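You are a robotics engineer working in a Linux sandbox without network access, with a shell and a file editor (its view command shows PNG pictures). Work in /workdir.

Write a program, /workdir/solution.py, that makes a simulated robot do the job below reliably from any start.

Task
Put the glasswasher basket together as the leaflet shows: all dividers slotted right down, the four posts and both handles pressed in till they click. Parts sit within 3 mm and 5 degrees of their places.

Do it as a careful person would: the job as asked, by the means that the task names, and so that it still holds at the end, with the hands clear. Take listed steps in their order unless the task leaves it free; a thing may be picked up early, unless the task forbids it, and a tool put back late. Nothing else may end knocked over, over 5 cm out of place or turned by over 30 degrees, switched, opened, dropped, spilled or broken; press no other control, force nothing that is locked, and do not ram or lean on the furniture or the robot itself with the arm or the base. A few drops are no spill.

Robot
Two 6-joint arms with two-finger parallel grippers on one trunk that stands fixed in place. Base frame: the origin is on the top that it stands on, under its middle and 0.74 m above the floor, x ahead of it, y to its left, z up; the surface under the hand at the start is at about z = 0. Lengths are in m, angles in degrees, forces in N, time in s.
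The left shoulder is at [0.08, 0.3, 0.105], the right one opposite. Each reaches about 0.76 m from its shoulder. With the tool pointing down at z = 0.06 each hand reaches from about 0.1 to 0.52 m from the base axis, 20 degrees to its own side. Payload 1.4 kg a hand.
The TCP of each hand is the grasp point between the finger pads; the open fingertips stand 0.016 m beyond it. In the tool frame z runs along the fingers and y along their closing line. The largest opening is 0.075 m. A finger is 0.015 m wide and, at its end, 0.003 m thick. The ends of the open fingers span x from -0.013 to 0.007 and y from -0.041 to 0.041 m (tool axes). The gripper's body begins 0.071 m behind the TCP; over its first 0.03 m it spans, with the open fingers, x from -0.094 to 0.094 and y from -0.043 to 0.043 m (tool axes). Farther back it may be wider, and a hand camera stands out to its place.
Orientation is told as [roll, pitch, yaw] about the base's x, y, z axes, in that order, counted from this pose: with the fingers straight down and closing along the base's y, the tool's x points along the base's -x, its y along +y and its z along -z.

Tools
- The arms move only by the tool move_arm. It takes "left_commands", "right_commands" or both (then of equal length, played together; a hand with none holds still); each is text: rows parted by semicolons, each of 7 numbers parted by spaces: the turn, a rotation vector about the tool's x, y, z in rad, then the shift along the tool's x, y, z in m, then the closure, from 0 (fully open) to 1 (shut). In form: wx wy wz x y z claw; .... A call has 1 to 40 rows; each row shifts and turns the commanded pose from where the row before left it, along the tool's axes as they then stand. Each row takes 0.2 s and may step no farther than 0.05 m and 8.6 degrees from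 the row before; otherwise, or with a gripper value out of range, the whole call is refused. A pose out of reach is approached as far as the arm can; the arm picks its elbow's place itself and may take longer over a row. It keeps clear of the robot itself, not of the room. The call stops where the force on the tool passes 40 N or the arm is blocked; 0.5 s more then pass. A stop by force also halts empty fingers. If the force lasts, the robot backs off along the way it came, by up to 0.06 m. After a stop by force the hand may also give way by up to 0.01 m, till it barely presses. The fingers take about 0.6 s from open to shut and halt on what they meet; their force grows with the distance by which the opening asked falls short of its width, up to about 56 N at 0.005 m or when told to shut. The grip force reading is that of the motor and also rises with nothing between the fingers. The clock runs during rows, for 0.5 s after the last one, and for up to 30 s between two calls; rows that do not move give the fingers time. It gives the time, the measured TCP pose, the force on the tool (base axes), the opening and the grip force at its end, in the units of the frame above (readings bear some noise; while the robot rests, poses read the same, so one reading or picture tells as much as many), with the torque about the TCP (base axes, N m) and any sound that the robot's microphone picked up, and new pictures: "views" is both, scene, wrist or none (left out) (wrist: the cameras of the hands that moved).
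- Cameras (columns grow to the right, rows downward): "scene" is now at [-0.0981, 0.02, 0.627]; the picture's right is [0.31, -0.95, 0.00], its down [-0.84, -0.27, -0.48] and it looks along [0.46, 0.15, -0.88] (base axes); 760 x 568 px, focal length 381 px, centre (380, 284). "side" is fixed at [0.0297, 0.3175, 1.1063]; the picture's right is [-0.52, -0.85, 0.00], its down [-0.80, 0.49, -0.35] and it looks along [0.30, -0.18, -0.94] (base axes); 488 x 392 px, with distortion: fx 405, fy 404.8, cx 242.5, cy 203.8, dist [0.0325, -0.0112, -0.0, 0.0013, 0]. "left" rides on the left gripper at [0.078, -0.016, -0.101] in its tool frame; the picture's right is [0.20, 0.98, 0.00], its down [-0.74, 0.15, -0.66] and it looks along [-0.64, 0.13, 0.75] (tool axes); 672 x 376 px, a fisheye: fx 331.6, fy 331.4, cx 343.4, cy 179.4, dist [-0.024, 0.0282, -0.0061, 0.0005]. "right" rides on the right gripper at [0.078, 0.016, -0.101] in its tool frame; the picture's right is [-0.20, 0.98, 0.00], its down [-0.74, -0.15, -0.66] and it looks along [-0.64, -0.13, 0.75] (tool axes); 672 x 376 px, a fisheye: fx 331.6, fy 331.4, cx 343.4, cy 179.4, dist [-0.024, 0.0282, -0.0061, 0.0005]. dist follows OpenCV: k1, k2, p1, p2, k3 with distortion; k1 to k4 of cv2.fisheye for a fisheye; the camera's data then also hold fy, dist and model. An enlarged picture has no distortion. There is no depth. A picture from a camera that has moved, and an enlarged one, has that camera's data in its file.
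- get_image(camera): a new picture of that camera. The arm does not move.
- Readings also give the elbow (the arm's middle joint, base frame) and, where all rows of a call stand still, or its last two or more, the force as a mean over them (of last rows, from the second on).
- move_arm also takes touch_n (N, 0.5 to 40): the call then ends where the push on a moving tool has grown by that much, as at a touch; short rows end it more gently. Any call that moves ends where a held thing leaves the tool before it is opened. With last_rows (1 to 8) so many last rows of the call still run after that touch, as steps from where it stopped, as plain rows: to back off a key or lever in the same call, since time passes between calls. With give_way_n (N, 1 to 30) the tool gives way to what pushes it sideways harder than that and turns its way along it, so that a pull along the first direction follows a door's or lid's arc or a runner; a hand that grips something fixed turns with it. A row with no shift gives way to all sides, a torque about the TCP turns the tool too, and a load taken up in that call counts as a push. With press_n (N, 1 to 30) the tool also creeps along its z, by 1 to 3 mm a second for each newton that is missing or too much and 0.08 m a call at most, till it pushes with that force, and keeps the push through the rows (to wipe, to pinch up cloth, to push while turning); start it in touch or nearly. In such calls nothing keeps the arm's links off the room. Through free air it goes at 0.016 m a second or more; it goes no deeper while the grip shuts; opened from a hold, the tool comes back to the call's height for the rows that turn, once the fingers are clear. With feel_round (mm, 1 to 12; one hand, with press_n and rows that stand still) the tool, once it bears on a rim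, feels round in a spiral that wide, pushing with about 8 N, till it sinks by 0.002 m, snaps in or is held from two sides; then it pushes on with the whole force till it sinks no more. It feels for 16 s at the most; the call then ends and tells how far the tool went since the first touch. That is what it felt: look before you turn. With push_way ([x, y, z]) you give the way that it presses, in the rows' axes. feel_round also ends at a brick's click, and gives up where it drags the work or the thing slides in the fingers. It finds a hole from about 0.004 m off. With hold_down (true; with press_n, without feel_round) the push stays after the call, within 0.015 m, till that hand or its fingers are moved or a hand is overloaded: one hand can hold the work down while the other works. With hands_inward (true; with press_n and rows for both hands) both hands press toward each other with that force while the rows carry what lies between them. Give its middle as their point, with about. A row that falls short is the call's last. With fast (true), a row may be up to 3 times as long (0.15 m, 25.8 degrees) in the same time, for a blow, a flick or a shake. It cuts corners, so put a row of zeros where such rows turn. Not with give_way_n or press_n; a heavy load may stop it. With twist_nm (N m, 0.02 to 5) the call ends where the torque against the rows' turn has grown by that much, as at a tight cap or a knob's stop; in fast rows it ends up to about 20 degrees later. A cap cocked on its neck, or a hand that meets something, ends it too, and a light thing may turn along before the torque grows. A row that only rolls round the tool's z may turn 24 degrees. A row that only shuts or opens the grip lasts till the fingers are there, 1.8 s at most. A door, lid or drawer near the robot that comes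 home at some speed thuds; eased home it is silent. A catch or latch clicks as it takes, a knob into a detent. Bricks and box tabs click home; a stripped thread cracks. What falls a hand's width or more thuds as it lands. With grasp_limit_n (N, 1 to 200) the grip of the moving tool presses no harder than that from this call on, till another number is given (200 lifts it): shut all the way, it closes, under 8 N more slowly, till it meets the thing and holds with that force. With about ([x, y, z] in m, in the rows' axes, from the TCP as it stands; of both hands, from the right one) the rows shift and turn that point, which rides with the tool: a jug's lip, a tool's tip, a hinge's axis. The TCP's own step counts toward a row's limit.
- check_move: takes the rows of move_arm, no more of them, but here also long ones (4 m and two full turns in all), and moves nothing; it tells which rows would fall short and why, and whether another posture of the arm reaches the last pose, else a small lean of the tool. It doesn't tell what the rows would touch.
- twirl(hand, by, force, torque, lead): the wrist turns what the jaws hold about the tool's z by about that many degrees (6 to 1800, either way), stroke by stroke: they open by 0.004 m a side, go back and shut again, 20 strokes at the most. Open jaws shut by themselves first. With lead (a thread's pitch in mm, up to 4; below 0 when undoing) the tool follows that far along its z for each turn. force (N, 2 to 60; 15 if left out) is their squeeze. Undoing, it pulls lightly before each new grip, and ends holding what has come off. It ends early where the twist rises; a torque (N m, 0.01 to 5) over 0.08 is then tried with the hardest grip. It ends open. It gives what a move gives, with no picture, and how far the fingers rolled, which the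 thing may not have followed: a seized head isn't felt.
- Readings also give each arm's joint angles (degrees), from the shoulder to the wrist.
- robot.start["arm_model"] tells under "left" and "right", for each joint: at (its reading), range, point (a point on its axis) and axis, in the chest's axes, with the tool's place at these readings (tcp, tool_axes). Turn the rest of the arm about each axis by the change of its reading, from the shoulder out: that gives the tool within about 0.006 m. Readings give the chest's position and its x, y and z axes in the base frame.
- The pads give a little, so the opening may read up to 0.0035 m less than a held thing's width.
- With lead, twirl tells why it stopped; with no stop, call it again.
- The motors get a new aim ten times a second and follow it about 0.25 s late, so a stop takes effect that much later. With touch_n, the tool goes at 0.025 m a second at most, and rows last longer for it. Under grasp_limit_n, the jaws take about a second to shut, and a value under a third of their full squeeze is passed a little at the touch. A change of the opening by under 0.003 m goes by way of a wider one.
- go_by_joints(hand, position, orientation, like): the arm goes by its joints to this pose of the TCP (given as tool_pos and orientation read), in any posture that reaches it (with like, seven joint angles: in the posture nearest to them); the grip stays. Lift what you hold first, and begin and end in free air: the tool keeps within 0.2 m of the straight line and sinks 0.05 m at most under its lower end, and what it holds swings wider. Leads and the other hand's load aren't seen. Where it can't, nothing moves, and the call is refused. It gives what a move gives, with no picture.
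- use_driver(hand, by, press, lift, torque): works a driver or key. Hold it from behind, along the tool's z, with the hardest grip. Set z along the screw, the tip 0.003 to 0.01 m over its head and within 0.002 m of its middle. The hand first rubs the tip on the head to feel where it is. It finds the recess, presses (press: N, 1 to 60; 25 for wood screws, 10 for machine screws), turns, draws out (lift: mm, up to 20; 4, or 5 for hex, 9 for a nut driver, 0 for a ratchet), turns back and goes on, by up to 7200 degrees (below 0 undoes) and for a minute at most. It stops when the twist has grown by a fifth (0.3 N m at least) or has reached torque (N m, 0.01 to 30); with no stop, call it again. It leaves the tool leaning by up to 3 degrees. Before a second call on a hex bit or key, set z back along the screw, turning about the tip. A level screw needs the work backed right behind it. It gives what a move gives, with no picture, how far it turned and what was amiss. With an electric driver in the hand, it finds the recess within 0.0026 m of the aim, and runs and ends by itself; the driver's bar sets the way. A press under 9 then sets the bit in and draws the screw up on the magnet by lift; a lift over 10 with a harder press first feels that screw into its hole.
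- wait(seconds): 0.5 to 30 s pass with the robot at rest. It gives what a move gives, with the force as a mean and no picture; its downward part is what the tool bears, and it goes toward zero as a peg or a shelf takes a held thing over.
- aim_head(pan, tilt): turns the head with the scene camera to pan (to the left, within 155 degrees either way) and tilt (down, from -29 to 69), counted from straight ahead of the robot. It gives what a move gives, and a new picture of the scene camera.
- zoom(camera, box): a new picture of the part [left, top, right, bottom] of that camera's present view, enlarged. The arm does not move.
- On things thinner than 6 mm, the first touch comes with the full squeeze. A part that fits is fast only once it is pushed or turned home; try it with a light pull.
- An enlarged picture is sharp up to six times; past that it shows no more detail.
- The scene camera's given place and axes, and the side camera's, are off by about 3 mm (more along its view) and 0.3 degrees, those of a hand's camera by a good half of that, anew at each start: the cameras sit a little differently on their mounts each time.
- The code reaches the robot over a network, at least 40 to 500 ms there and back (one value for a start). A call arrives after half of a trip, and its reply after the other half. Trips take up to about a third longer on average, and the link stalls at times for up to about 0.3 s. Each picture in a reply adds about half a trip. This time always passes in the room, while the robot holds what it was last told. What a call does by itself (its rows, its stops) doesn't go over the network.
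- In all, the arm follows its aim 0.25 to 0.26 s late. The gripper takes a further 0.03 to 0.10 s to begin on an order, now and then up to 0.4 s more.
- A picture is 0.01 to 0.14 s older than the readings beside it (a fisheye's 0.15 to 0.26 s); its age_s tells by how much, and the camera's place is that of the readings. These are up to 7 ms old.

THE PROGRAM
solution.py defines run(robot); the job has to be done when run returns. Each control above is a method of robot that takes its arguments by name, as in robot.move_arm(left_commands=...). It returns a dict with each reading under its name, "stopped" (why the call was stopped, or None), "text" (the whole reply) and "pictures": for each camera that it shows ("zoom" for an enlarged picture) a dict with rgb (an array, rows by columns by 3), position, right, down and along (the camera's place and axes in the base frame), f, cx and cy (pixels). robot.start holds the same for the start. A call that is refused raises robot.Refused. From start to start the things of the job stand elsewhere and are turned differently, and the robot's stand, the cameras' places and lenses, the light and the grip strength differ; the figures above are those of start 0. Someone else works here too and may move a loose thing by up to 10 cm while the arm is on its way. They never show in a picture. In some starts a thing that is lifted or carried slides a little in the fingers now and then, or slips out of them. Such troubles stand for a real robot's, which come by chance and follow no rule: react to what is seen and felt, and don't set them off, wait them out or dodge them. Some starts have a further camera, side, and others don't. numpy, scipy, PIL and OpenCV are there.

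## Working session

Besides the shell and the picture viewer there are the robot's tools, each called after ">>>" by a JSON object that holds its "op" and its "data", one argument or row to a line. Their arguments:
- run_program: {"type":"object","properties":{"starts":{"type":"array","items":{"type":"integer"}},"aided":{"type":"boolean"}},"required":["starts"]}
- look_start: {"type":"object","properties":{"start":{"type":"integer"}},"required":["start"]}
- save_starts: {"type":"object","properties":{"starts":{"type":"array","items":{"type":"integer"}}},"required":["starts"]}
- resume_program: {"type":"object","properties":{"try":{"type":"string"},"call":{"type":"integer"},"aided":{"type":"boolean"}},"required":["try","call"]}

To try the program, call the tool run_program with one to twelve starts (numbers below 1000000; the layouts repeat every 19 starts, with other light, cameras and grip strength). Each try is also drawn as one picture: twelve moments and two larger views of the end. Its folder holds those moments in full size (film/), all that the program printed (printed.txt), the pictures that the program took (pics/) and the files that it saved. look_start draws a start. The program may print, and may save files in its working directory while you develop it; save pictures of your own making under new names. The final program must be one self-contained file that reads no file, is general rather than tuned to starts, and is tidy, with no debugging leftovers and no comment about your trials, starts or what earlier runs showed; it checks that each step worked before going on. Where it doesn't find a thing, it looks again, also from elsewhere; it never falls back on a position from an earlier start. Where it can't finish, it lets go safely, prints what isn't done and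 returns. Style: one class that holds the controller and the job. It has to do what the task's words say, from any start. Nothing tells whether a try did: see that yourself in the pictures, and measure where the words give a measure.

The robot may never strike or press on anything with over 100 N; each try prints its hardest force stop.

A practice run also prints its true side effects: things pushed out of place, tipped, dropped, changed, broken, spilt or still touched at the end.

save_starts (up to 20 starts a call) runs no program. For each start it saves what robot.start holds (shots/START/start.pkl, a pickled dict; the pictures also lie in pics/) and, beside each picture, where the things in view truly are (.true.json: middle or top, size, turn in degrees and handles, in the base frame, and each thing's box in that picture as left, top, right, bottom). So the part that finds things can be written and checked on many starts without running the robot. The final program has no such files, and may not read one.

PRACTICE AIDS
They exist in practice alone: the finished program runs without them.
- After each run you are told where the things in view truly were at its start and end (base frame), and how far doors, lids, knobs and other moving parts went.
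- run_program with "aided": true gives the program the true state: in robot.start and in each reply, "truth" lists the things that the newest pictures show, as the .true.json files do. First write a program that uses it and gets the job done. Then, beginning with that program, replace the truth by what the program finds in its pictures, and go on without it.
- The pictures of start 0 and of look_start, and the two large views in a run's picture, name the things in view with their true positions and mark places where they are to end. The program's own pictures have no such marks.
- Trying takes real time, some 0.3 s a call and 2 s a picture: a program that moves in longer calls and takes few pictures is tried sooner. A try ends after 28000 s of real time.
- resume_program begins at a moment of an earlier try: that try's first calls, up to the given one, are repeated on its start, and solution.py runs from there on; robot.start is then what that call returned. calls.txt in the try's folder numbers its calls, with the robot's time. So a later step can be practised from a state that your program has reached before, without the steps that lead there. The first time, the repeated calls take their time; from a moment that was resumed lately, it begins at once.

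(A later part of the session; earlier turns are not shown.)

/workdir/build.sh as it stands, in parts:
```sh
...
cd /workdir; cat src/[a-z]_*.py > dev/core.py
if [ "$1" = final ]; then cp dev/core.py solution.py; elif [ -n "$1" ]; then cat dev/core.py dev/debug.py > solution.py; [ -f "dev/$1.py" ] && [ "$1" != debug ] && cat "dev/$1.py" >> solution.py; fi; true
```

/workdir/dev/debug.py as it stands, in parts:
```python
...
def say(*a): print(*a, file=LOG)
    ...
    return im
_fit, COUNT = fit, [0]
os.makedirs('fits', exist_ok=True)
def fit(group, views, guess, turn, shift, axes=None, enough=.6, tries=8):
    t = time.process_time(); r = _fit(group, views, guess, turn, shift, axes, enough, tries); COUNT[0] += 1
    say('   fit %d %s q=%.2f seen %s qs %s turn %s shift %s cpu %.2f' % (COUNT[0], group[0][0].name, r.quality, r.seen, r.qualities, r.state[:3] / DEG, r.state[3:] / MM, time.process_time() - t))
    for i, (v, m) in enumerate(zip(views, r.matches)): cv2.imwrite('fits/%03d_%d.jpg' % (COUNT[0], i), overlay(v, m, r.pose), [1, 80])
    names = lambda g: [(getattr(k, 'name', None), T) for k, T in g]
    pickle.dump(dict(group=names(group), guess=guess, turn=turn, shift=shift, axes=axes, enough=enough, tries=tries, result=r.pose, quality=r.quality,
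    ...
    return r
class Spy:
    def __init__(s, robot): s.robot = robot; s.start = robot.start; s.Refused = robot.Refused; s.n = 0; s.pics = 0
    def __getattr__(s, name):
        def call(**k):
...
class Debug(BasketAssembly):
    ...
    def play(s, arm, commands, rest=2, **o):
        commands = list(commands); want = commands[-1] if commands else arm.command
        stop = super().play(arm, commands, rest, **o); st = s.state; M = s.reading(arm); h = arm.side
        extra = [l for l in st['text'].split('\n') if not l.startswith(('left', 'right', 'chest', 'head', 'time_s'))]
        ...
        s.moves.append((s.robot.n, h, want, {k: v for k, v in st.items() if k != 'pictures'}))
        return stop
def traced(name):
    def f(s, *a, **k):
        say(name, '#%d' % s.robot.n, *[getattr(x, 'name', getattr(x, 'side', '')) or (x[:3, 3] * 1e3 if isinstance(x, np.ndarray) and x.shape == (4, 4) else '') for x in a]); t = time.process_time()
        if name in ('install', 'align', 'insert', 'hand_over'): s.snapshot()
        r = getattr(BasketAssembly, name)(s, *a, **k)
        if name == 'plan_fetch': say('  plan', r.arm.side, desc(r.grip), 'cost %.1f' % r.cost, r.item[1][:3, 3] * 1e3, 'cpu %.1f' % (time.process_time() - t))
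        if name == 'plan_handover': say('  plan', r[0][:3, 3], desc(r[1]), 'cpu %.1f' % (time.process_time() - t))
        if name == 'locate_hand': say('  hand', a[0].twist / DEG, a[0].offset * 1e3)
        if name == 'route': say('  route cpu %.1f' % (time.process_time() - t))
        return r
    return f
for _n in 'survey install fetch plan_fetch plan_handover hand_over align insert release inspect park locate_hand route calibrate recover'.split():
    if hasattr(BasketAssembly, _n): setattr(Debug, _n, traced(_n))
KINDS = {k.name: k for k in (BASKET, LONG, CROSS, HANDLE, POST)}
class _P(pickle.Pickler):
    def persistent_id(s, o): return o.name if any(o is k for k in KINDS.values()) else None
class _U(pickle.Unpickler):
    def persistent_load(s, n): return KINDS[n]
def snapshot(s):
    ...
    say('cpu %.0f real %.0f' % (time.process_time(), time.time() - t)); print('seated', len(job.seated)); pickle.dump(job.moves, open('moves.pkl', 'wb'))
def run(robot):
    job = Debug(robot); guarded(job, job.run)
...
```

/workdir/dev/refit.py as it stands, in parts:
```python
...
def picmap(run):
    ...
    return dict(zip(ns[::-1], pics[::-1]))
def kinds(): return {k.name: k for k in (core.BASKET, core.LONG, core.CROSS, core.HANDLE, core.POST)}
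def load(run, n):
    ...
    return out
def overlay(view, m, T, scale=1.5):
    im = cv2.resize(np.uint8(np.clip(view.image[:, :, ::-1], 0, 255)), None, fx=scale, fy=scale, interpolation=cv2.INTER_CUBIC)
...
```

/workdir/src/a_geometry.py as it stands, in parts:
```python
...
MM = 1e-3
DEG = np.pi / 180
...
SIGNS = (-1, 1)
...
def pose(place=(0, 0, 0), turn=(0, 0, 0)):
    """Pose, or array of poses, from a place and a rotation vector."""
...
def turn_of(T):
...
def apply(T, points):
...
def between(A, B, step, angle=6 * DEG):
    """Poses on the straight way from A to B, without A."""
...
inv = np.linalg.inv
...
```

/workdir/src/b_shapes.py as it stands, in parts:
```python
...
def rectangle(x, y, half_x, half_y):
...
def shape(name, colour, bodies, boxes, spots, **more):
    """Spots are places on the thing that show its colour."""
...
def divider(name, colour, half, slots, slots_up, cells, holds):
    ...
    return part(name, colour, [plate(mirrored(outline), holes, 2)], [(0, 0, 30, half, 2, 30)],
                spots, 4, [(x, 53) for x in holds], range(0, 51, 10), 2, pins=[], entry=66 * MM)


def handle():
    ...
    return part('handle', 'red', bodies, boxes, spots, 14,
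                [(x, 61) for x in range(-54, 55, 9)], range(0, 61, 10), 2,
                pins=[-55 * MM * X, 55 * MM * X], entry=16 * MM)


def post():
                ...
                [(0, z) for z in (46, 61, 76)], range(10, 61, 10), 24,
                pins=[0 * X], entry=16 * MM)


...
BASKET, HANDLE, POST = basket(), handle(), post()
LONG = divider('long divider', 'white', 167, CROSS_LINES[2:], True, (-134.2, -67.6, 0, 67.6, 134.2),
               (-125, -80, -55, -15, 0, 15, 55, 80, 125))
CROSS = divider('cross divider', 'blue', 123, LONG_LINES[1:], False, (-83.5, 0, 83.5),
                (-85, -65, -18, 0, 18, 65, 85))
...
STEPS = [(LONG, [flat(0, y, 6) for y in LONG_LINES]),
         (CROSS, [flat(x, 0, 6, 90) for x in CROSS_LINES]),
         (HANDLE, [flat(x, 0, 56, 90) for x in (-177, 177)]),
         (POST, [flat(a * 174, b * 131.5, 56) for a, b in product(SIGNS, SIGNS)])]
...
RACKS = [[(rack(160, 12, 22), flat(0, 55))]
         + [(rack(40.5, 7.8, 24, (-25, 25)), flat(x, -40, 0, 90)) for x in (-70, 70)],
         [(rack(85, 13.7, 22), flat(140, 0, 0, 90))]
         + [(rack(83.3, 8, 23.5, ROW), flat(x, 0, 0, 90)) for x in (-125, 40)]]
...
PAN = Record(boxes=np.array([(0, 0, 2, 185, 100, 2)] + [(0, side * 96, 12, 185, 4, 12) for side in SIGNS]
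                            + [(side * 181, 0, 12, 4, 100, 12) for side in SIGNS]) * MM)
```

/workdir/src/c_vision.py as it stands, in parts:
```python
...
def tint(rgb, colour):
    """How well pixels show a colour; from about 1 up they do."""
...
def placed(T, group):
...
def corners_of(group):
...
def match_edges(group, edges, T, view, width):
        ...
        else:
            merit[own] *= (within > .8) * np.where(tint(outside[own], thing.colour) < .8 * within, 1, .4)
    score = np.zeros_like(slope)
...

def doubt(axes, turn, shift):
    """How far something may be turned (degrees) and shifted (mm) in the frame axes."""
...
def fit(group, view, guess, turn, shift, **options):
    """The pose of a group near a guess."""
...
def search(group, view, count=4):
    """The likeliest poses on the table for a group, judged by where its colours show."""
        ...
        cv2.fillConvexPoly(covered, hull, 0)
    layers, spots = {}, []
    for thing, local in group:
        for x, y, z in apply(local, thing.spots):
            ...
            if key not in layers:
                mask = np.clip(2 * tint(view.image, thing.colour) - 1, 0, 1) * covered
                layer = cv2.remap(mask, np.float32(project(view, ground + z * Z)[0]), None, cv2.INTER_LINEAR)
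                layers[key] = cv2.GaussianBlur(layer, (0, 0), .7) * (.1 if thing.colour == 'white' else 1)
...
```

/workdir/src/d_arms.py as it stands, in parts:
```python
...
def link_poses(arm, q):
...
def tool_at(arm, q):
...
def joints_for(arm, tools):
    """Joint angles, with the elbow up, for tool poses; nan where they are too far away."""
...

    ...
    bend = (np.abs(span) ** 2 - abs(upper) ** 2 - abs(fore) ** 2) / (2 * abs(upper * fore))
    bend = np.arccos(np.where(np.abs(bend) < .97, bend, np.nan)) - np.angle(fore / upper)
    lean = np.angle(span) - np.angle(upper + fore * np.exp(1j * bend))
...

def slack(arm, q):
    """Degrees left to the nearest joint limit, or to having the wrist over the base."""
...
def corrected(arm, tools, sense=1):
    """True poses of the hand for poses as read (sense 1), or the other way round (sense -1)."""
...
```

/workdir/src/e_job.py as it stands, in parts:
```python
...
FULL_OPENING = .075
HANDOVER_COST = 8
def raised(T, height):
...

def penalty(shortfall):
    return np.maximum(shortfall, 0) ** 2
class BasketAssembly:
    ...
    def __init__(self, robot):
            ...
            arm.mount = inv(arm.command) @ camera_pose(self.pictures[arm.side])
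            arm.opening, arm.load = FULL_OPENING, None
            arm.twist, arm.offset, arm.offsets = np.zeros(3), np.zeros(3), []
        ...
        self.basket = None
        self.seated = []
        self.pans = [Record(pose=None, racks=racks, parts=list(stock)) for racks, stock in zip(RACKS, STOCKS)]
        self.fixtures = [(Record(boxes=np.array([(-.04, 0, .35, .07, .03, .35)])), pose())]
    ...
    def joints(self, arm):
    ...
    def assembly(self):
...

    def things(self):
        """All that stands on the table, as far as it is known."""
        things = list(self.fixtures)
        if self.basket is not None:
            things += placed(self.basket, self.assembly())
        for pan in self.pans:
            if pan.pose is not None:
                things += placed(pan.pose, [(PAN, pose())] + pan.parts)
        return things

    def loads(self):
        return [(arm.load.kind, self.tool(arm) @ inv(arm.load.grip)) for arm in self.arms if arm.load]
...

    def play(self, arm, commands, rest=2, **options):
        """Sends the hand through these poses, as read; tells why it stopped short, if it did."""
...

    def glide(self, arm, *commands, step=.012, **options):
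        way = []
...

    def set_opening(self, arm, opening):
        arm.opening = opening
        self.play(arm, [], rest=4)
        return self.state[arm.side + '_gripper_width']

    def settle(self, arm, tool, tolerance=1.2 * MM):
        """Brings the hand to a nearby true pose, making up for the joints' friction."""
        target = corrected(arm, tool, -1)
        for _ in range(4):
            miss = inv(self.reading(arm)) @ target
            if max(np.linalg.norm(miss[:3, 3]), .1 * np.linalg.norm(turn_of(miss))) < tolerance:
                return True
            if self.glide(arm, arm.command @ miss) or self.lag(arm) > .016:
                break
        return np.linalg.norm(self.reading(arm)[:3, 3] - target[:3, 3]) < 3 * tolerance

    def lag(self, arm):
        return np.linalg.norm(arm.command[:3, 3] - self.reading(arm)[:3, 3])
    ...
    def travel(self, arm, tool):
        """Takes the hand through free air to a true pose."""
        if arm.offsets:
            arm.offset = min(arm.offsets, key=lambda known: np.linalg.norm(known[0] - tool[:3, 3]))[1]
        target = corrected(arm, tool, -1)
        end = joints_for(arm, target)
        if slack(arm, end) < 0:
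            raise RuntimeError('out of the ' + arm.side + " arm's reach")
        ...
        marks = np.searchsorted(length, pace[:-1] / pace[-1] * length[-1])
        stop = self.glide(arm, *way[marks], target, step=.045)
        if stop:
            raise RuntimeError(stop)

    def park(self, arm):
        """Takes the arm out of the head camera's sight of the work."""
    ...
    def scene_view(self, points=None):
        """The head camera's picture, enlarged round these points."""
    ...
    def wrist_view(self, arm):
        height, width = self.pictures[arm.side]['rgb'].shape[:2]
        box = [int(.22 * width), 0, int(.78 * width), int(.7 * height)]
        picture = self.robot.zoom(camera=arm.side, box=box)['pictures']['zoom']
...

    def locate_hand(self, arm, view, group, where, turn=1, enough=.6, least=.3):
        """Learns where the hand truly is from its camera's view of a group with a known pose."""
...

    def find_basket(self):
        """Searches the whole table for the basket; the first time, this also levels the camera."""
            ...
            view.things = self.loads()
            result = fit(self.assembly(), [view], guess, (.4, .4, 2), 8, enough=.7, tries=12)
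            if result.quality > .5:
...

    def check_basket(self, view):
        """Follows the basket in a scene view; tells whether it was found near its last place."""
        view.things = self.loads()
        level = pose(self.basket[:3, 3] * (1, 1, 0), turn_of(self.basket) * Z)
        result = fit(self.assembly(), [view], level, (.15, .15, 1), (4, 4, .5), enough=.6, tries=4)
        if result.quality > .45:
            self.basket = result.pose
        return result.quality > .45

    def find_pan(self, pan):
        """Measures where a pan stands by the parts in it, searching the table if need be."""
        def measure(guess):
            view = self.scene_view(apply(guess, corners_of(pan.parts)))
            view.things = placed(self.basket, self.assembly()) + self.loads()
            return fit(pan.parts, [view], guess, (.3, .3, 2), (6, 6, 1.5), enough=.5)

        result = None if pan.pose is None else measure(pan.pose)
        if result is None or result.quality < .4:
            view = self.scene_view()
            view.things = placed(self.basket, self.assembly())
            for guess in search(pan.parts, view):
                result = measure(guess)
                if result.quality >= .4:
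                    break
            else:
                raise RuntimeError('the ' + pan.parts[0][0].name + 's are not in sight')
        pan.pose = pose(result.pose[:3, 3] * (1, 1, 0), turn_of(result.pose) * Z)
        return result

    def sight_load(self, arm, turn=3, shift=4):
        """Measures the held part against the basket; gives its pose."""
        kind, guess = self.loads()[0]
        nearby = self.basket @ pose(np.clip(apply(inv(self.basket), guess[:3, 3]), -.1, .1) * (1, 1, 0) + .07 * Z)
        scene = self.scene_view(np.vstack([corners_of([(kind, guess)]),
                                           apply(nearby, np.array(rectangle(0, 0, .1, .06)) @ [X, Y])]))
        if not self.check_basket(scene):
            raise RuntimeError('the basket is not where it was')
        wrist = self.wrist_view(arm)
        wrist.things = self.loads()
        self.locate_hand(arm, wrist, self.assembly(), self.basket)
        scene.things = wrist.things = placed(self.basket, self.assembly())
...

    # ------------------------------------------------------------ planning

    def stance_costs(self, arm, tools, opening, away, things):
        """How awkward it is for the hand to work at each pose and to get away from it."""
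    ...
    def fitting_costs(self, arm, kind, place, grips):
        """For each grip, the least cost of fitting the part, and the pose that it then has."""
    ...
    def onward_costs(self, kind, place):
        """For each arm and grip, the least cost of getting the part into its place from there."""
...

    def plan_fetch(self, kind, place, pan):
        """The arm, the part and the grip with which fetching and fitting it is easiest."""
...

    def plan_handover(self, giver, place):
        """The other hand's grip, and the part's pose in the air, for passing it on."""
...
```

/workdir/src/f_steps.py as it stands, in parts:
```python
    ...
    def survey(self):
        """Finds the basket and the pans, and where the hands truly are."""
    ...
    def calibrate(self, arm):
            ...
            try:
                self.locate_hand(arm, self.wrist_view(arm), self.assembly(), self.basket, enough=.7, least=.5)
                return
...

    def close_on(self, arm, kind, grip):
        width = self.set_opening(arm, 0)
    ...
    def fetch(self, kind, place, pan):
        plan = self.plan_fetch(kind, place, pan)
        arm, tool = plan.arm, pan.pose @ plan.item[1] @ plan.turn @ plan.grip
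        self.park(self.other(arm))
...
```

View /tmp/m.png

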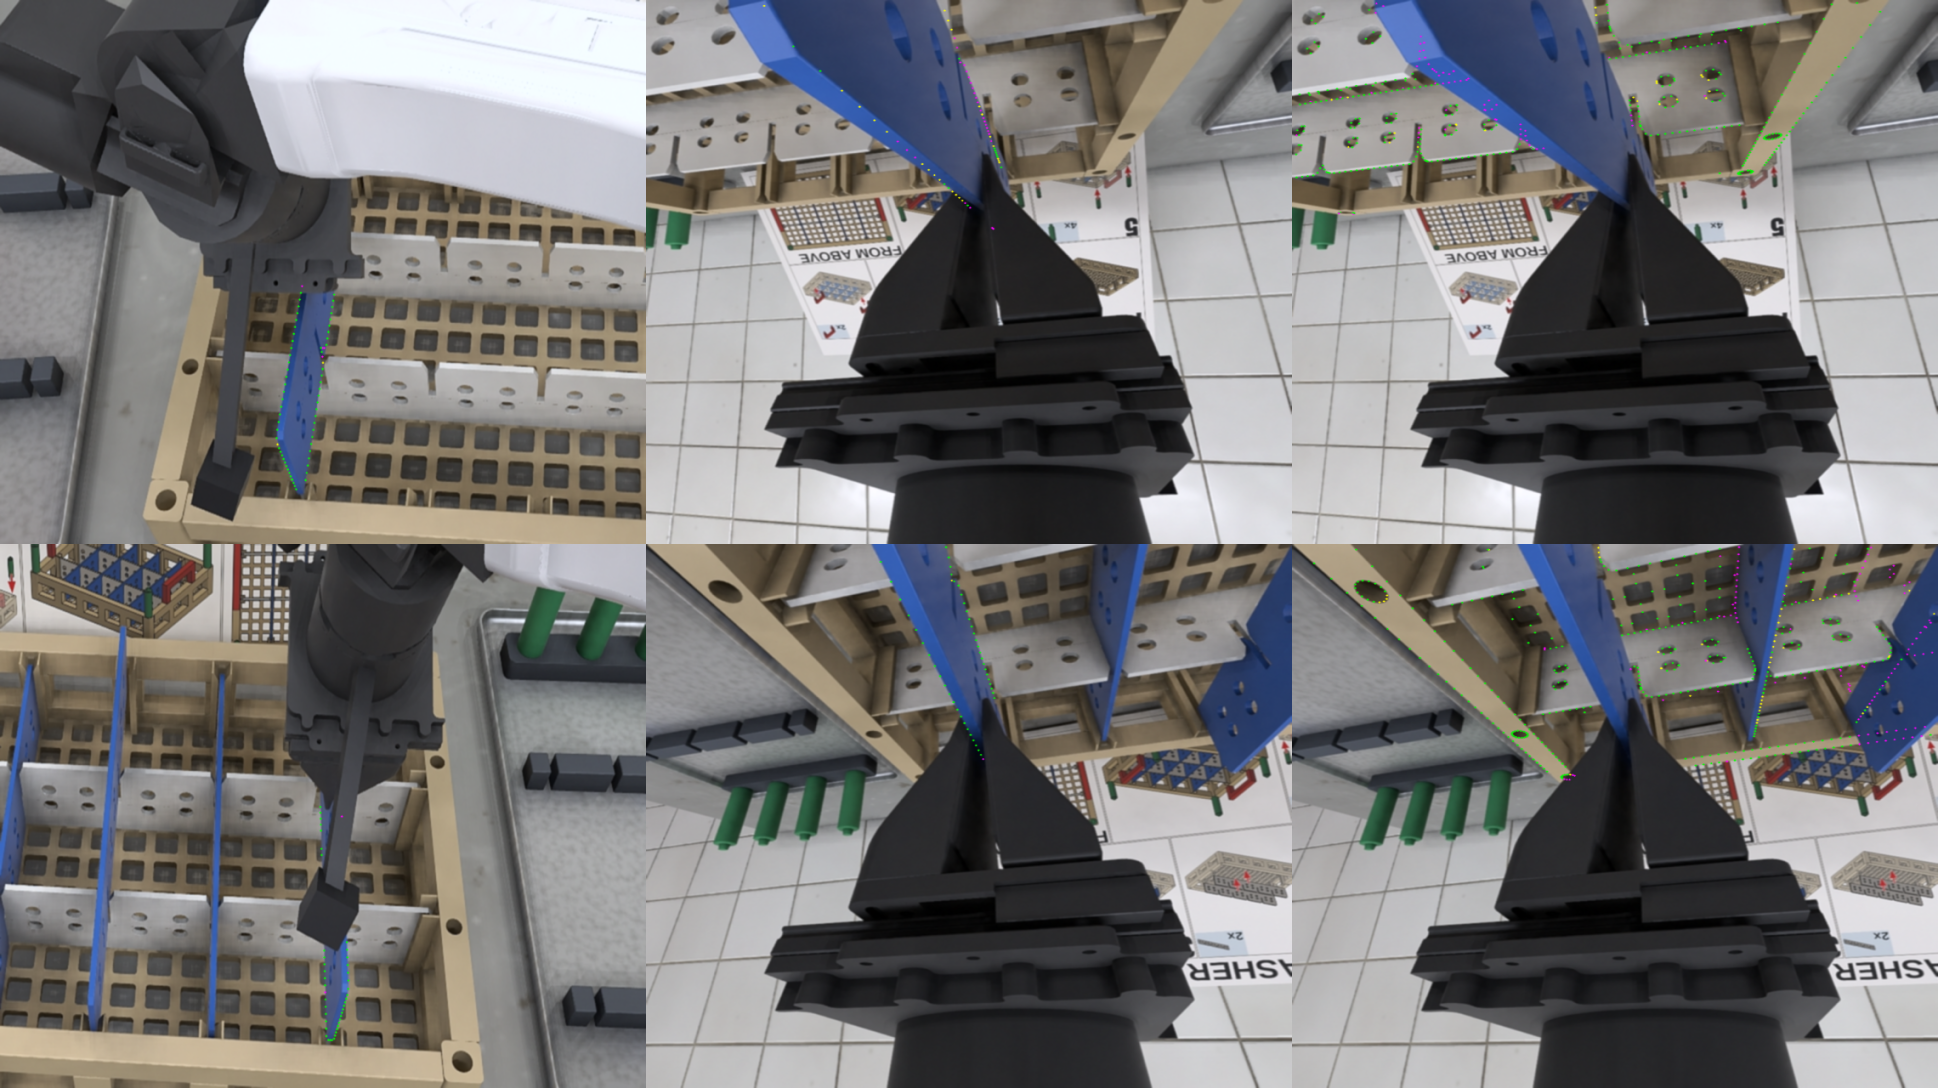

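```bash
cd /workdir && python3 - <<'E'
s=open('src/e_job.py').read()
def swap(a,b,new):
    global s
    i=s.index(a); j=s.index(b,i); s=s[:i]+new+s[j:]
swap("    def things(self):","    def loads(self):",'''    def things(self):
        """All that stands on the table, as far as it is known."""
        things = list(self.fixtures)
        if self.basket is not None:
            things += placed(self.basket, self.assembly())
        for pan in self.pans:
            if pan.pose is not None:
                things += placed(pan.pose, [(PAN, pose())] + pan.racks + pan.parts)
        return things + self.loose

''')
s=s.replace("        self.seated = []\n","        self.seated, self.loose = [], []\n        self.snapped = False\n")
swap("    def play(self","    def glide(",'''    def play(self, arm, commands, rest=2):
        """Sends the hand through these poses, as read."""
        commands = list(commands)
        commands += (commands[-1:] or [arm.command]) * rest
        closure = np.clip(1 - arm.opening / FULL_OPENING, 0, 1)
        while commands:
            rows = []
            for command in commands[:40]:
                step = inv(arm.command) @ command
                rows.append(' '.join(f'{value:.6f}' for value in (*turn_of(step), *step[:3, 3], closure)))
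                arm.command = command
            commands = commands[40:]
            self.state = self.robot.move_arm(**{arm.side + '_commands': '; '.join(rows)})
            self.snapped |= 'snap' in self.state['text']
            if self.state['stopped']:
                arm.command, arm.in_step = self.reading(arm), False
                raise RuntimeError(self.state['stopped'])
            if arm.load and not self.holds(arm, arm.load.kind):
                raise RuntimeError('the ' + arm.load.kind.name + ' has slipped out')

    def holds(self, arm, kind):
        return max(kind.thickness - .0045, .001) < self.state[arm.side + '_gripper_width'] < kind.thickness + .003

    def get_in_step(self, arm):
        """Rows count from the robot's commanded pose; this makes that pose known."""
        here = {'position': 'tool_pos', 'orientation': 'orientation', 'like': 'joint angles'}
        arm.command = self.reading(arm)
        self.state = self.robot.go_by_joints(hand=arm.side, **{
            name: list(self.state[arm.side + '_' + key]) for name, key in here.items()})
        arm.in_step = True

''')
s=s.replace("arm.opening, arm.load = FULL_OPENING, None","arm.opening, arm.load, arm.in_step = FULL_OPENING, None, False")
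swap("    def set_opening(","    def lag(",'''    def set_opening(self, arm, opening):
        arm.opening = opening
        self.play(arm, [], rest=4)

    def settle(self, arm, tool):
        """Brings the hand to a nearby true pose, making up for the joints' friction."""
        target = corrected(arm, tool, -1)
        for share in (1, .9, .7, .7):
            miss = inv(self.reading(arm)) @ target
            if np.linalg.norm(miss[:3, 3]) < 1.5 * MM and np.linalg.norm(turn_of(miss)) < .8 * DEG:
                return
            self.glide(arm, arm.command @ pose(share * miss[:3, 3], share * turn_of(miss)))
            if self.lag(arm) > .02:
                raise RuntimeError('the ' + arm.side + ' hand is held up')

''')
s=s.replace('''        if arm.offsets:
            arm.offset = min(''','''        if not arm.in_step:
            self.get_in_step(arm)
        if arm.offsets:
            arm.offset = min(''')
s=s.replace('''        stop = self.glide(arm, *way[marks], target, step=.045)
        if stop:
            raise RuntimeError(stop)
''','''        self.glide(arm, *way[marks], target, step=.045)
''')
s=s.replace("if slack(arm, end) < 0:","if slack(arm, end) < -5:")
s=s.replace("box = [int(.22 * width), 0, int(.78 * width), int(.7 * height)]","box = [int(.14 * width), 0, int(.86 * width), int(.7 * height)]")
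swap("    def locate_hand(","    def find_basket(",'''    def learn_hand(self, arm, tool):
        """Notes how far the true pose of the hand is from its reading."""
        reading = self.reading(arm)
        wrist = link_poses(arm, self.joints(arm))[4, :3, :3]
        arm.twist, arm.offset = turn_of(tool @ inv(reading)) @ wrist, (tool - reading)[:3, 3]
        arm.offsets = [known for known in arm.offsets if np.linalg.norm(known[0] - tool[:3, 3]) > .05]
        arm.offsets.append((tool[:3, 3], arm.offset))

    def locate_hand(self, arm, group, where, things=()):
        """Learns where the hand truly is from its camera's view of a group with a known pose."""
        view, tool = self.wrist_view(arm), self.tool(arm)
        view.things = list(things)
        result = solve([(group, where, view, [-1])], [doubt(tool, 1 if arm.offsets else 3, 5)], tries=30)
        if result.quality < .5:
            raise RuntimeError('the ' + arm.side + " hand's camera does not show what it should")
        self.learn_hand(arm, result.moves[0] @ tool)

''')
s=s.replace("fit(self.assembly(), [view], guess, (.4, .4, 2), 8, enough=.7, tries=12)","fit(self.assembly(), view, guess, (.4, .4, 2), 8, tries=12)")
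swap("    def check_basket(","    # ------------------------------------------------------------ planning",'''    def check_basket(self, view):
        """Follows the basket in a scene view; tells whether it was found near its last place."""
        view.things = self.loads() + self.loose
        result = fit(self.assembly(), view, on_table(self.basket), (.15, .15, 1), (4, 4, .5), tries=4)
        if result.quality > .55:
            self.basket = result.pose
        return result.quality > .55

    def find_pan(self, pan):
        """Measures where a pan and the parts in it stand, searching the table if need be."""
        def measure(guess):
            view = self.scene_view(apply(guess, corners_of(group)))
            view.things = basket
            return view, fit(group, view, guess, (.3, .3, 2), (6, 6, 1.5))

        group, basket = pan.racks + pan.parts, placed(self.basket, self.assembly()) + self.loads()
        view, result = (None, None) if pan.pose is None else measure(pan.pose)
        if result is None or result.quality < .55:
            view = self.scene_view()
            view.things = basket
            for guess in search(group, view):
                view, result = measure(guess)
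                if result.quality >= .55:
                    break
            else:
                raise RuntimeError('a pan is not in sight')
        pan.pose = on_table(result.pose)
        for index, (kind, local) in enumerate(pan.parts):
            view.things = basket + placed(result.pose, pan.racks + pan.parts[:index] + pan.parts[index + 1:])
            own = fit([(kind, pose())], view, result.pose @ local, .1, (.2 if kind.pins else 4, .2, .2), tries=2)
            if own.quality > .55:
                pan.parts[index] = kind, inv(result.pose) @ own.pose

    def sight_load(self, arm, turn=3, shift=3):
        """Measures the hand and the part in it against the basket; gives the part's pose."""
        kind, tool = arm.load.kind, self.tool(arm)
        guess, held = tool @ inv(arm.load.grip), [(kind, pose())]
        nearby = self.basket @ pose(np.clip(apply(inv(self.basket), guess[:3, 3]), -.1, .1) * (1, 1, 0) + .07 * Z)
        scene = self.scene_view(np.vstack([corners_of([(kind, guess)]),
                                           apply(nearby, np.array(rectangle(0, 0, .1, .06)) @ [X, Y])]))
        self.check_basket(scene)
        wrist = self.wrist_view(arm)
        beyond = Record(**{**vars(wrist), 'things': [(kind, guess)]})
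        scene.things = wrist.things = placed(self.basket, self.assembly())
        sightings = [(held, guess, scene, (1, 1)), (held, guess, wrist, (0, 1)),
                     (self.assembly(), self.basket, beyond, (-1, 0))]
        for turn, shift in ((turn, shift), (9, 9)):
            result = solve(sightings, [doubt(tool, 1, 4), doubt(tool, (1, turn, 1), (shift, 1.5, shift))], tries=20)
            if result.quality > .6:
                break
        if result.quality < .5:
            raise RuntimeError('the ' + kind.name + ' and the basket are not seen as they should be')
        T, tool = result.pose, result.moves[0] @ tool
        if kind is POST:
            T = pose(T[:3, 3], np.cross(guess[:3, 2], T[:3, 2])) @ pose(turn=turn_of(guess))
        self.learn_hand(arm, tool)
        arm.load.grip = inv(T) @ tool
        return T

''')
swap("    def plan_fetch(","    def plan_handover(",'''    def plan_fetch(self, kind, place, candidates):
        """The arm, the part (of these poses) and the grip with which fetching and fitting is easiest."""
        onward, things, plans = self.onward_costs(kind, place), self.things(), []
        for (arm, further), (index, where) in product(zip(self.arms, onward), candidates):
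            top = corners_of([(kind, where)])[:, 2].max()
            parts = where @ kind.turns
            costs = further + self.stance_costs(arm, parts[:, None] @ kind.grips, kind.thickness + .016,
                                                lambda T: over(T, top), things)
            costs += (kind.grips[:, 0, 3] / .1) ** 2
            i, j = np.unravel_index(costs.argmin(), costs.shape)
            plans.append(Record(cost=costs[i, j], arm=arm, index=index, pose=parts[i], grip=kind.grips[j], top=top))
        plan = min(plans, key=lambda plan: plan.cost)
        if not np.isfinite(plan.cost):
            raise RuntimeError('no way to bring a ' + kind.name + ' to its place')
        return plan

''')
s=s.replace('''def penalty(''','''def over(tools, top):
    """Poses above these from which a hand can safely look at a part with this top."""
    return pose(np.maximum(.04, top + .038 - tools[..., 2:3, 3]) * Z) @ tools


def on_table(T):
    return pose(T[:3, 3] * (1, 1, 0), turn_of(T) * Z)


def penalty(''')
open('src/e_job.py','w').write(s)

s=open('src/f_steps.py').read()
s=s.replace("self.locate_hand(arm, self.wrist_view(arm), self.assembly(), self.basket, enough=.7, least=.5)","self.locate_hand(arm, self.assembly(), self.basket)")
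swap("    def close_on(","def run(robot):",'''    def close_on(self, arm, kind, where):
        grip = inv(where) @ self.tool(arm)
        self.set_opening(arm, 0)
        if not self.holds(arm, kind):
            raise RuntimeError('the fingers missed the ' + kind.name)
        arm.load = Record(kind=kind, grip=grip)

    def fetch(self, kind, place):
        """Takes a part that lies loose, or else one from its pan; gives the arm that holds it."""
        if any(each is kind for each, _ in self.loose):
            stock, where, group = self.loose, pose(), self.loose + placed(self.basket, self.assembly())
            things, lift = [], kind.entry + .015
        else:
            pan = next(pan for pan in self.pans if any(each is kind for each, _ in pan.parts))
            self.find_pan(pan)
            stock, where, group = pan.parts, pan.pose, pan.parts + pan.racks
            things, lift = placed(self.basket, self.assembly()), .04
        plan = self.plan_fetch(kind, place, [(i, where @ T) for i, (each, T) in enumerate(stock) if each is kind])
        arm, tool = plan.arm, plan.pose @ plan.grip
        arm.opening = max(kind.thickness + .016, .028)
        self.travel(arm, over(tool, plan.top))
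        for station in (raised(over(tool, plan.top), -.018), tool):
            self.locate_hand(arm, group, where, things)
            self.settle(arm, station)
        self.close_on(arm, kind, plan.pose)
        del stock[plan.index]
        self.glide(arm, raised(arm.command, lift), step=.008)
        return arm

    def hand_over(self, giver, place):
        kind, taker = giver.load.kind, self.other(giver)
        where, grip = self.plan_handover(giver, place)
        self.travel(giver, where @ giver.load.grip)
        where = self.sight_load(giver)
        taker.opening = kind.thickness + .024
        self.travel(taker, where @ grip @ pose(-.05 * Z))
        for short in (.028, 0):
            self.locate_hand(taker, [(kind, pose())], where)
            self.settle(taker, where @ grip @ pose(-short * Z))
        self.close_on(taker, kind, where @ min(kind.turns, key=lambda turn: np.abs(grip[:3, 1] - turn[:3, 1]).sum()))
        giver.load = None
        self.set_opening(giver, kind.thickness + .014)
        self.glide(giver, giver.command @ pose(-.05 * Z))
        self.park(giver)
        return taker

    def come_down(self, arm, command, sway):
        """Reaches a pose from above with every joint turning the same way each time."""
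        clear = max(command[2, 3], self.reading(arm)[2, 3]) + .016
        above = raised(command, clear - command[2, 3])
        aside = tool_at(arm, joints_for(arm, above) + sway)
        self.glide(arm, raised(arm.command, clear - arm.command[2, 3]),
                   *([aside] * 2 if np.isfinite(aside).all() else []), above, above,
                   *between(above, command, .005), step=.008, rest=3)

    def miss(self, arm, local, height=None, share=1):
        """Looks where the held part is.  Gives how far its ends are from their places, and the
        command that takes away a share of the miss and, if wanted, brings it to a height."""
        kind = arm.load.kind
        seen = self.sight_load(arm, .7, 1)
        goal = self.basket @ local
        off = inv(goal) @ seen
        rise = 0 if height is None else height - off[2, 3]
        wanted = goal @ pose(off[:3, 3] * (1 - share, 1 - share, 1) + share * rise * Z, (1 - share) * turn_of(off))
        command = corrected(arm, wanted @ inv(seen) @ corrected(arm, arm.command), -1)
        ends = apply(off, kind.ends) - kind.ends
        self.note('align', ends, turn_of(off) / DEG / 1000)
        return ends, np.linalg.norm(off[:2, 2]), command

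    def note(self, *values):
        pass

    def height(self, arm, local):
        return (self.tool(arm) @ inv(arm.load.grip) - self.basket @ local)[2, 3]

    def enter(self, arm, local):
        """Brings the held part close over its place, then tries it lightly till it goes in."""
        kind = arm.load.kind
        q = joints_for(arm, arm.command)
        rise = q - joints_for(arm, raised(arm.command, -.018))
        sway = np.sign(rise) * np.maximum(np.array([1.2, 2, 2, 2, 2, 2.5]) * DEG - np.abs(rise), 0)
        self.sight_load(arm)
        command = corrected(arm, raised(self.basket @ local, kind.entry + .012) @ arm.load.grip, -1)
        for share in (1, .8, .6, .6, .6):
            self.come_down(arm, command, sway)
            ends, lean, command = self.miss(arm, local, kind.entry + .005, share)
            if np.abs(ends[:, :2]).max() < 2.2 * MM and np.ptp(ends[:, 2]) < 3 * MM and lean < 1.5 * DEG:
                break
        command = raised(command, -.014)
        for _ in range(10):
            self.come_down(arm, command, sway)
            ends, _, command = self.miss(arm, local, share=.8)
            if ends[:, 2].max() < kind.entry - .0035:
                return
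        raise RuntimeError('the ' + kind.name + ' does not go in')

    def slot_down(self, arm, local):
        """Lowers a divider in its channels; where its slots meet others, it may need a shove."""
        self.glide(arm, raised(arm.command, .04 - self.height(arm, local)), step=.005)
        command = self.miss(arm, local, share=.8)[2]
        self.glide(arm, command, raised(command, .02 - self.height(arm, local)), step=.003)
        lengthwise = (self.basket @ local)[:3, 0]
        for shove in (.004, -.004, .007, -.007):
            if self.height(arm, local) > .027:
                self.note('shove', self.height(arm, local))
                self.glide(arm, pose(shove * lengthwise) @ arm.command, arm.command, step=.002)
        if self.height(arm, local) <= .027:
            self.glide(arm, raised(arm.command, -.003 - self.height(arm, local)), step=.004)
        self.note('down', self.height(arm, local))

    def press_home(self, arm, local):
        """Pushes a handle or a post down, harder and harder, till it snaps in."""
        self.snapped = False
        self.glide(arm, raised(arm.command, -self.height(arm, local)), step=.003)
        while not self.snapped:
            if self.state[arm.side + '_force'][2] > 24 or self.lag(arm) > .05:
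                raise RuntimeError('the ' + arm.load.kind.name + ' does not snap in')
            self.glide(arm, raised(arm.command, -.004), step=.003, rest=1)

    def release(self, arm):
        kind = arm.load.kind
        self.glide(arm, self.reading(arm))
        arm.load = None
        self.set_opening(arm, kind.thickness + .012)
        self.glide(arm, raised(arm.command, .04))

    def inspect(self, kind, place):
        """Measures a part that was let go in its place; gives its pose and whether it sits."""
        view = self.scene_view(corners_of([(BASKET, self.basket), (kind, raised(self.basket @ place, .04))]))
        self.check_basket(view)
        view.things = placed(self.basket, [each for each in self.assembly() if each[1] is not place])
        goal = self.basket @ place
        result = fit([(kind, pose())], view, goal, (1, .5, .3), (1, .5, 1.5), tries=2)
        for height, pitch in product((.015, .03, .045) if not kind.pins else (), (-10, -5, 0, 5, 10)):
            other = fit([(kind, pose())], view, goal @ pose(height * Z, pitch * DEG * Y), (1, 3, .3), (2, .5, 6), tries=0)
            if other.quality > result.quality + .05:
                result = other
        ends = apply(inv(goal) @ result.pose, kind.ends) - kind.ends
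        self.note('align', 'inspect', kind.name, ends, result.quality)
        return result.pose, result.quality > .5 and np.abs(ends).max() < .004

    def install(self, kind, place):
        arm = next((arm for arm in self.arms if arm.load), None) or self.fetch(kind, place)
        for _ in range(3):
            costs, goals = self.fitting_costs(arm, kind, place, arm.load.grip[None])
            if costs[0] < HANDOVER_COST + self.onward_costs(kind, place)[int(arm is self.arms[0])].min() + 3:
                break
            arm = self.hand_over(arm, place)
        local = inv(self.basket) @ goals[0]
        self.travel(arm, raised(goals[0], kind.entry + .022) @ arm.load.grip)
        self.enter(arm, local)
        (self.press_home if kind.pins else self.slot_down)(arm, local)
        self.release(arm)
        self.loose.append((kind, self.basket @ place))
        self.park(arm)
        where, sits = self.inspect(*self.loose.pop()[:1], place)
        if not (sits or kind.pins):
            self.loose.append((kind, where))
            raise RuntimeError('the ' + kind.name + ' is not right down')
        self.seated.append((kind, place))

    def recover(self):
        """Gets the hands clear after a step has failed and finds the basket anew."""
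        for arm in self.arms:
            if arm.load and not self.holds(arm, arm.load.kind):
                raise RuntimeError('the ' + arm.load.kind.name + ' is lost')
            if not arm.load and arm.opening == 0:
                self.set_opening(arm, .035)
            if self.tool(arm)[2, 3] < .15:
                self.glide(arm, self.reading(arm), raised(self.reading(arm), .05))
            if not arm.load:
                self.park(arm)
        if not self.check_basket(self.scene_view(corners_of([(BASKET, self.basket)]))):
            seen = self.find_basket()
            if seen is not None:
                self.basket = on_table(seen)

    def run(self):
        self.survey()
        for kind, places in STEPS:
            pan = next(pan for pan in self.pans if any(each is kind for each, _ in pan.parts))
            for place in sorted(places, key=lambda T: -np.linalg.norm((self.basket @ T - pan.pose)[:3, 3])):
                for attempt in range(4):
                    try:
                        self.install(kind, place)
                        break
                    except RuntimeError as trouble:
                        print(trouble)
                        self.note('TROUBLE', trouble)
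                        self.recover()
                else:
                    raise RuntimeError('gave up')


''')
open('src/f_steps.py','w').write(s)

s=open('src/b_shapes.py').read()
s=s.replace("2, pins=[], entry=66 * MM)","2,\n                pins=False, ends=np.outer(SIGNS, half * MM * X), entry=66 * MM)")
s=s.replace("pins=[-55 * MM * X, 55 * MM * X]","pins=True, ends=np.outer(SIGNS, 55 * MM * X)").replace("pins=[0 * X]","pins=True, ends=np.zeros((1, 3))")
s=s.replace("[(x, 61) for x in range(-54, 55, 9)], range(0, 61, 10)","[(x, 62) for x in range(-56, 57, 8)], (0, 10, 20, 30, 40, 50, 57, 63)")
open('src/b_shapes.py','w').write(s)

s=open('src/c_vision.py').read()
s=s.replace("< .8 * within, 1, .4)","< .8 * within, 1, .25)")
s=s.replace('''                mask = np.clip(2 * tint(view.image, thing.colour) - 1, 0, 1) * covered
''','''                mask = darker if thing.colour == 'dark' else 2 * tint(view.image, thing.colour) - 1
                mask = np.clip(mask, 0, 1) * covered
''').replace('''    layers, spots = {}, []
''','''    light = view.image.mean(2) + 12
    darker = np.minimum(4 - 4 * light / cv2.blur(light, (25, 25)), tint(view.image, 'dark')) / 2
    layers, spots = {}, []
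''')
open('src/c_vision.py','w').write(s)
s=open('src/d_arms.py').read()
s=s.replace("np.abs(bend) < .97","np.abs(bend) < .999")
open('src/d_arms.py','w').write(s)

s=open('dev/debug.py').read()
i=s.index("_fit, COUNT = fit"); j=s.index("class Spy:")
s=s[:i]+'''_solve, COUNT = solve, [0]
os.makedirs('fits', exist_ok=True)
def solve(sightings, doubts, enough=.7, tries=8):
    t = time.process_time(); r = _solve(sightings, doubts, enough, tries); group = sightings[0][0]
    if tries == 0 or (tries == 2 and doubts[0].sigma[0] < .2 * DEG and r.quality > .55): return r
    COUNT[0] += 1
    say('   fit %d %s q=%.2f %s %s' % (COUNT[0], group[0][0].name[:6], r.quality, r.shares, [int(m.telling.sum()) for m in r.matches]), *[np.round(np.r_[x[:3] / DEG, x[3:] / MM], 1) for x in r.state], 'cpu %.2f' % (time.process_time() - t))
    index = lambda k: next((i for i, x in enumerate(SHAPES) if x is k), None)
    names = lambda g: [(index(k), T) for k, T in g if index(k) is not None]
    pickle.dump(dict(doubts=[vars(d) for d in doubts], enough=enough, tries=tries, places=r.places, quality=r.quality, state=r.state,
        sightings=[(names(g), T, dict(call=v.call, gain=v.gain, pose=v.pose, focal=v.focal, centre=v.centre, things=names(v.things), balls=np.float32(v.balls)), n) for g, T, v, n in sightings]), open('fits/%03d.pkl' % COUNT[0], 'wb'))
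    return r
SHAPES = [BASKET, LONG, CROSS, HANDLE, POST] + [k for r in RACKS for k, _ in r]
'''+s[j:]
s=s.replace("stop = super().play(arm, commands, rest, **o); st = s.state; M = s.reading(arm); h = arm.side","try: return super().play(arm, commands, rest, **o)\n        finally: s.played(arm, commands, want, o)\n    def played(s, arm, commands, want, o):\n        st = s.state; M = s.reading(arm); h = arm.side").replace("        return stop\n","")
s=s.replace("('install', 'align', 'insert', 'hand_over')","('install', 'enter', 'hand_over', 'recover')").replace("plan.item","plan").replace("r.item[1][:3, 3] * 1e3","r.pose[:3, 3] * 1e3").replace("if name == 'locate_hand'","if name == 'learn_hand'")
s=s.replace("hand_over align insert release inspect park locate_hand route","hand_over enter slot_down press_home get_in_step release inspect park learn_hand route")
s=s.replace("def persistent_id(s, o): return o.name if any(o is k for k in KINDS.values()) else None","def persistent_id(s, o): return next((str(i) for i, k in enumerate(SHAPES) if k is o), None)").replace("return KINDS[n]","return SHAPES[int(n)]")
s=s.replace("        say(name, '#%d'","        if name not in ('learn_hand', 'route', 'plan_fetch'): say(name, '#%d'")
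s=s.replace("        if name == 'route': say('  route cpu %.1f' % (time.process_time() - t))\n","        if name == 'route' and time.process_time() - t > 2: say('  route cpu %.1f' % (time.process_time() - t))\n")
s=s.replace("; t = time.process_time()\n        if name in (","\n        t = time.process_time()\n        if name in (")
open('dev/debug.py','w').write(s)

s=open('dev/refit.py').read()
i=s.index("def kinds()"); j=s.index("def overlay(")
s=s[:i]+'''SHAPES = [BASKET, LONG, CROSS, HANDLE, POST] + [k for r in RACKS for k, _ in r]
def image(run, call, gain): return cv2.GaussianBlur(cv2.imread(picmap(run)[call])[:, :, ::-1].astype(np.float32) * gain, (0, 0), .8)
def load(run, n):
    d = Record(**pickle.load(open('/workdir/runs/%s/fits/%03d.pkl' % (run, n), 'rb'))); G = lambda g: [(SHAPES[i], T) for i, T in g]
    d.doubts = [Record(**x) for x in d.doubts]
    d.sightings = [(G(g), T, Record(**{**v, 'things': G(v['things']), 'image': image(run, v['call'], v['gain'])}), n) for g, T, v, n in d.sightings]
    return d
'''+s[j:]+'''if __name__ == '__main__':
    rows = []
    for a in sys.argv[1:]:
        if '_' in a: run = a; continue
        d = load(run, int(a)); r = solve(d.sightings, d.doubts, d.enough, d.tries); print(a, r.quality, d.quality, r.shares)
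        rows += [overlay(s[2], m, T, 1) for s, m, T in zip(d.sightings, r.matches, r.places)]
    rows = [cv2.copyMakeBorder(cv2.resize(x, None, fx=672 / x.shape[1], fy=672 / x.shape[1]), 0, 700, 0, 2, 0)[:520] for x in rows]
    k = min(3, len(rows)); rows += [0 * rows[0]] * (-len(rows) % k)
    cv2.imwrite('/tmp/m.png', np.vstack([np.hstack(rows[i:i + k]) for i in range(0, len(rows), k)]))
'''
open('dev/refit.py','w').write(s)
E
./build.sh debug; cat dev/t2.py; python3 - <<'E'
import pickle,numpy as np
s=pickle.load(open('/workdir/shots/3/start.pkl','rb')); print(s['arm_model']['left']['range'], s['arm_model']['left']['at'])
E
```

```text
from core import *
import pickle,time,sys,lay
np.set_printoptions(precision=3,suppress=True,linewidth=200)
def setup(s):
    st=pickle.load(open(f'/workdir/shots/{s}/start.pkl','rb'))
    job=BasketAssembly(Record(start=st)); d={t['name']:t for t in lay.things(s)}
    P=lambda n,a:pose([*d[n]['centre'][:2],0],(d[n]['yaw']+a)*DEG*Z)
    job.basket=P('glasswasher basket',0); job.pans[0].pose=P('basket handle pan',90); job.pans[1].pose=P('basket post pan',90)
    job.pictures['scene']=dict(position=np.array([-.088,0,.6345]))
    ahead=unit(np.cross(job.pans[0].pose[:3,3]-job.pans[1].pose[:3,3],Z)); side=np.cross(Z,ahead)
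    foot=job.basket[:3,3]+ahead*(((corners_of([(BASKET,job.basket)])-job.basket[:3,3])@ahead).max()+.02)
    job.fixtures.append((Record(boxes=np.array([(.05,0,.14,.05,.21,.14)])),frame(foot,[ahead,side,Z])@pose(turn=18*DEG*Y)))
    return job
def desc(g): return '(%d,%d,%d)'%(round(g[0,3]*1e3),round(g[2,3]*1e3),round(np.degrees(np.arccos(min(1,-g[2,2])))))
if __name__=='__main__':
 for s in map(int,sys.argv[1:]):
    job=setup(s); t=time.time(); print('layout',s)
    for kind,places in STEPS:
        pan=[p for p in job.pans if any(k is kind for k,_ in p.parts)][0]; o=[]
        for place in sorted(places,key=lambda T:-np.linalg.norm((job.basket@T-pan.pose)[:3,3])):
            try:
                p=job.plan_fetch(kind,place,pan); txt='%s%s %.1f'%(p.arm.side[0],desc(p.grip),p.cost)
                pan.parts=[i for i in pan.parts if i is not p.item]
                c=job.fitting_costs(p.arm,kind,place,p.grip[None])[0][0]; oc=job.onward_costs(kind,place)[int(p.arm is job.arms[1])]
                j=[np.allclose(g,p.grip) for g in kind.grips].index(True)
                if c>oc[j]+1e-6:
                    p.arm.load=Record(kind=kind,grip=p.grip); T,g=job.plan_handover(p.arm,place); p.arm.load=None; txt+=' H'+desc(g)+str(np.round(T[:3,3],2))
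            except RuntimeError as e: txt='FAIL '+str(e); p.arm.load=None
            o.append(txt); job.seated.append((kind,place))
        print('  ',kind.name,' | '.join(o))
    print('  time %.1f'%(time.time()-t))
[[-148.0, 173.0], [-88.0, 118.0], [0.0, 0.0], [2.0, 175.0], [-88.0, 88.0], [2.0, 178.0], [-118.0, 118.0]] [0.55, 25.08, 0.0, 75.57, 80.97, 89.46, 0.71]
```

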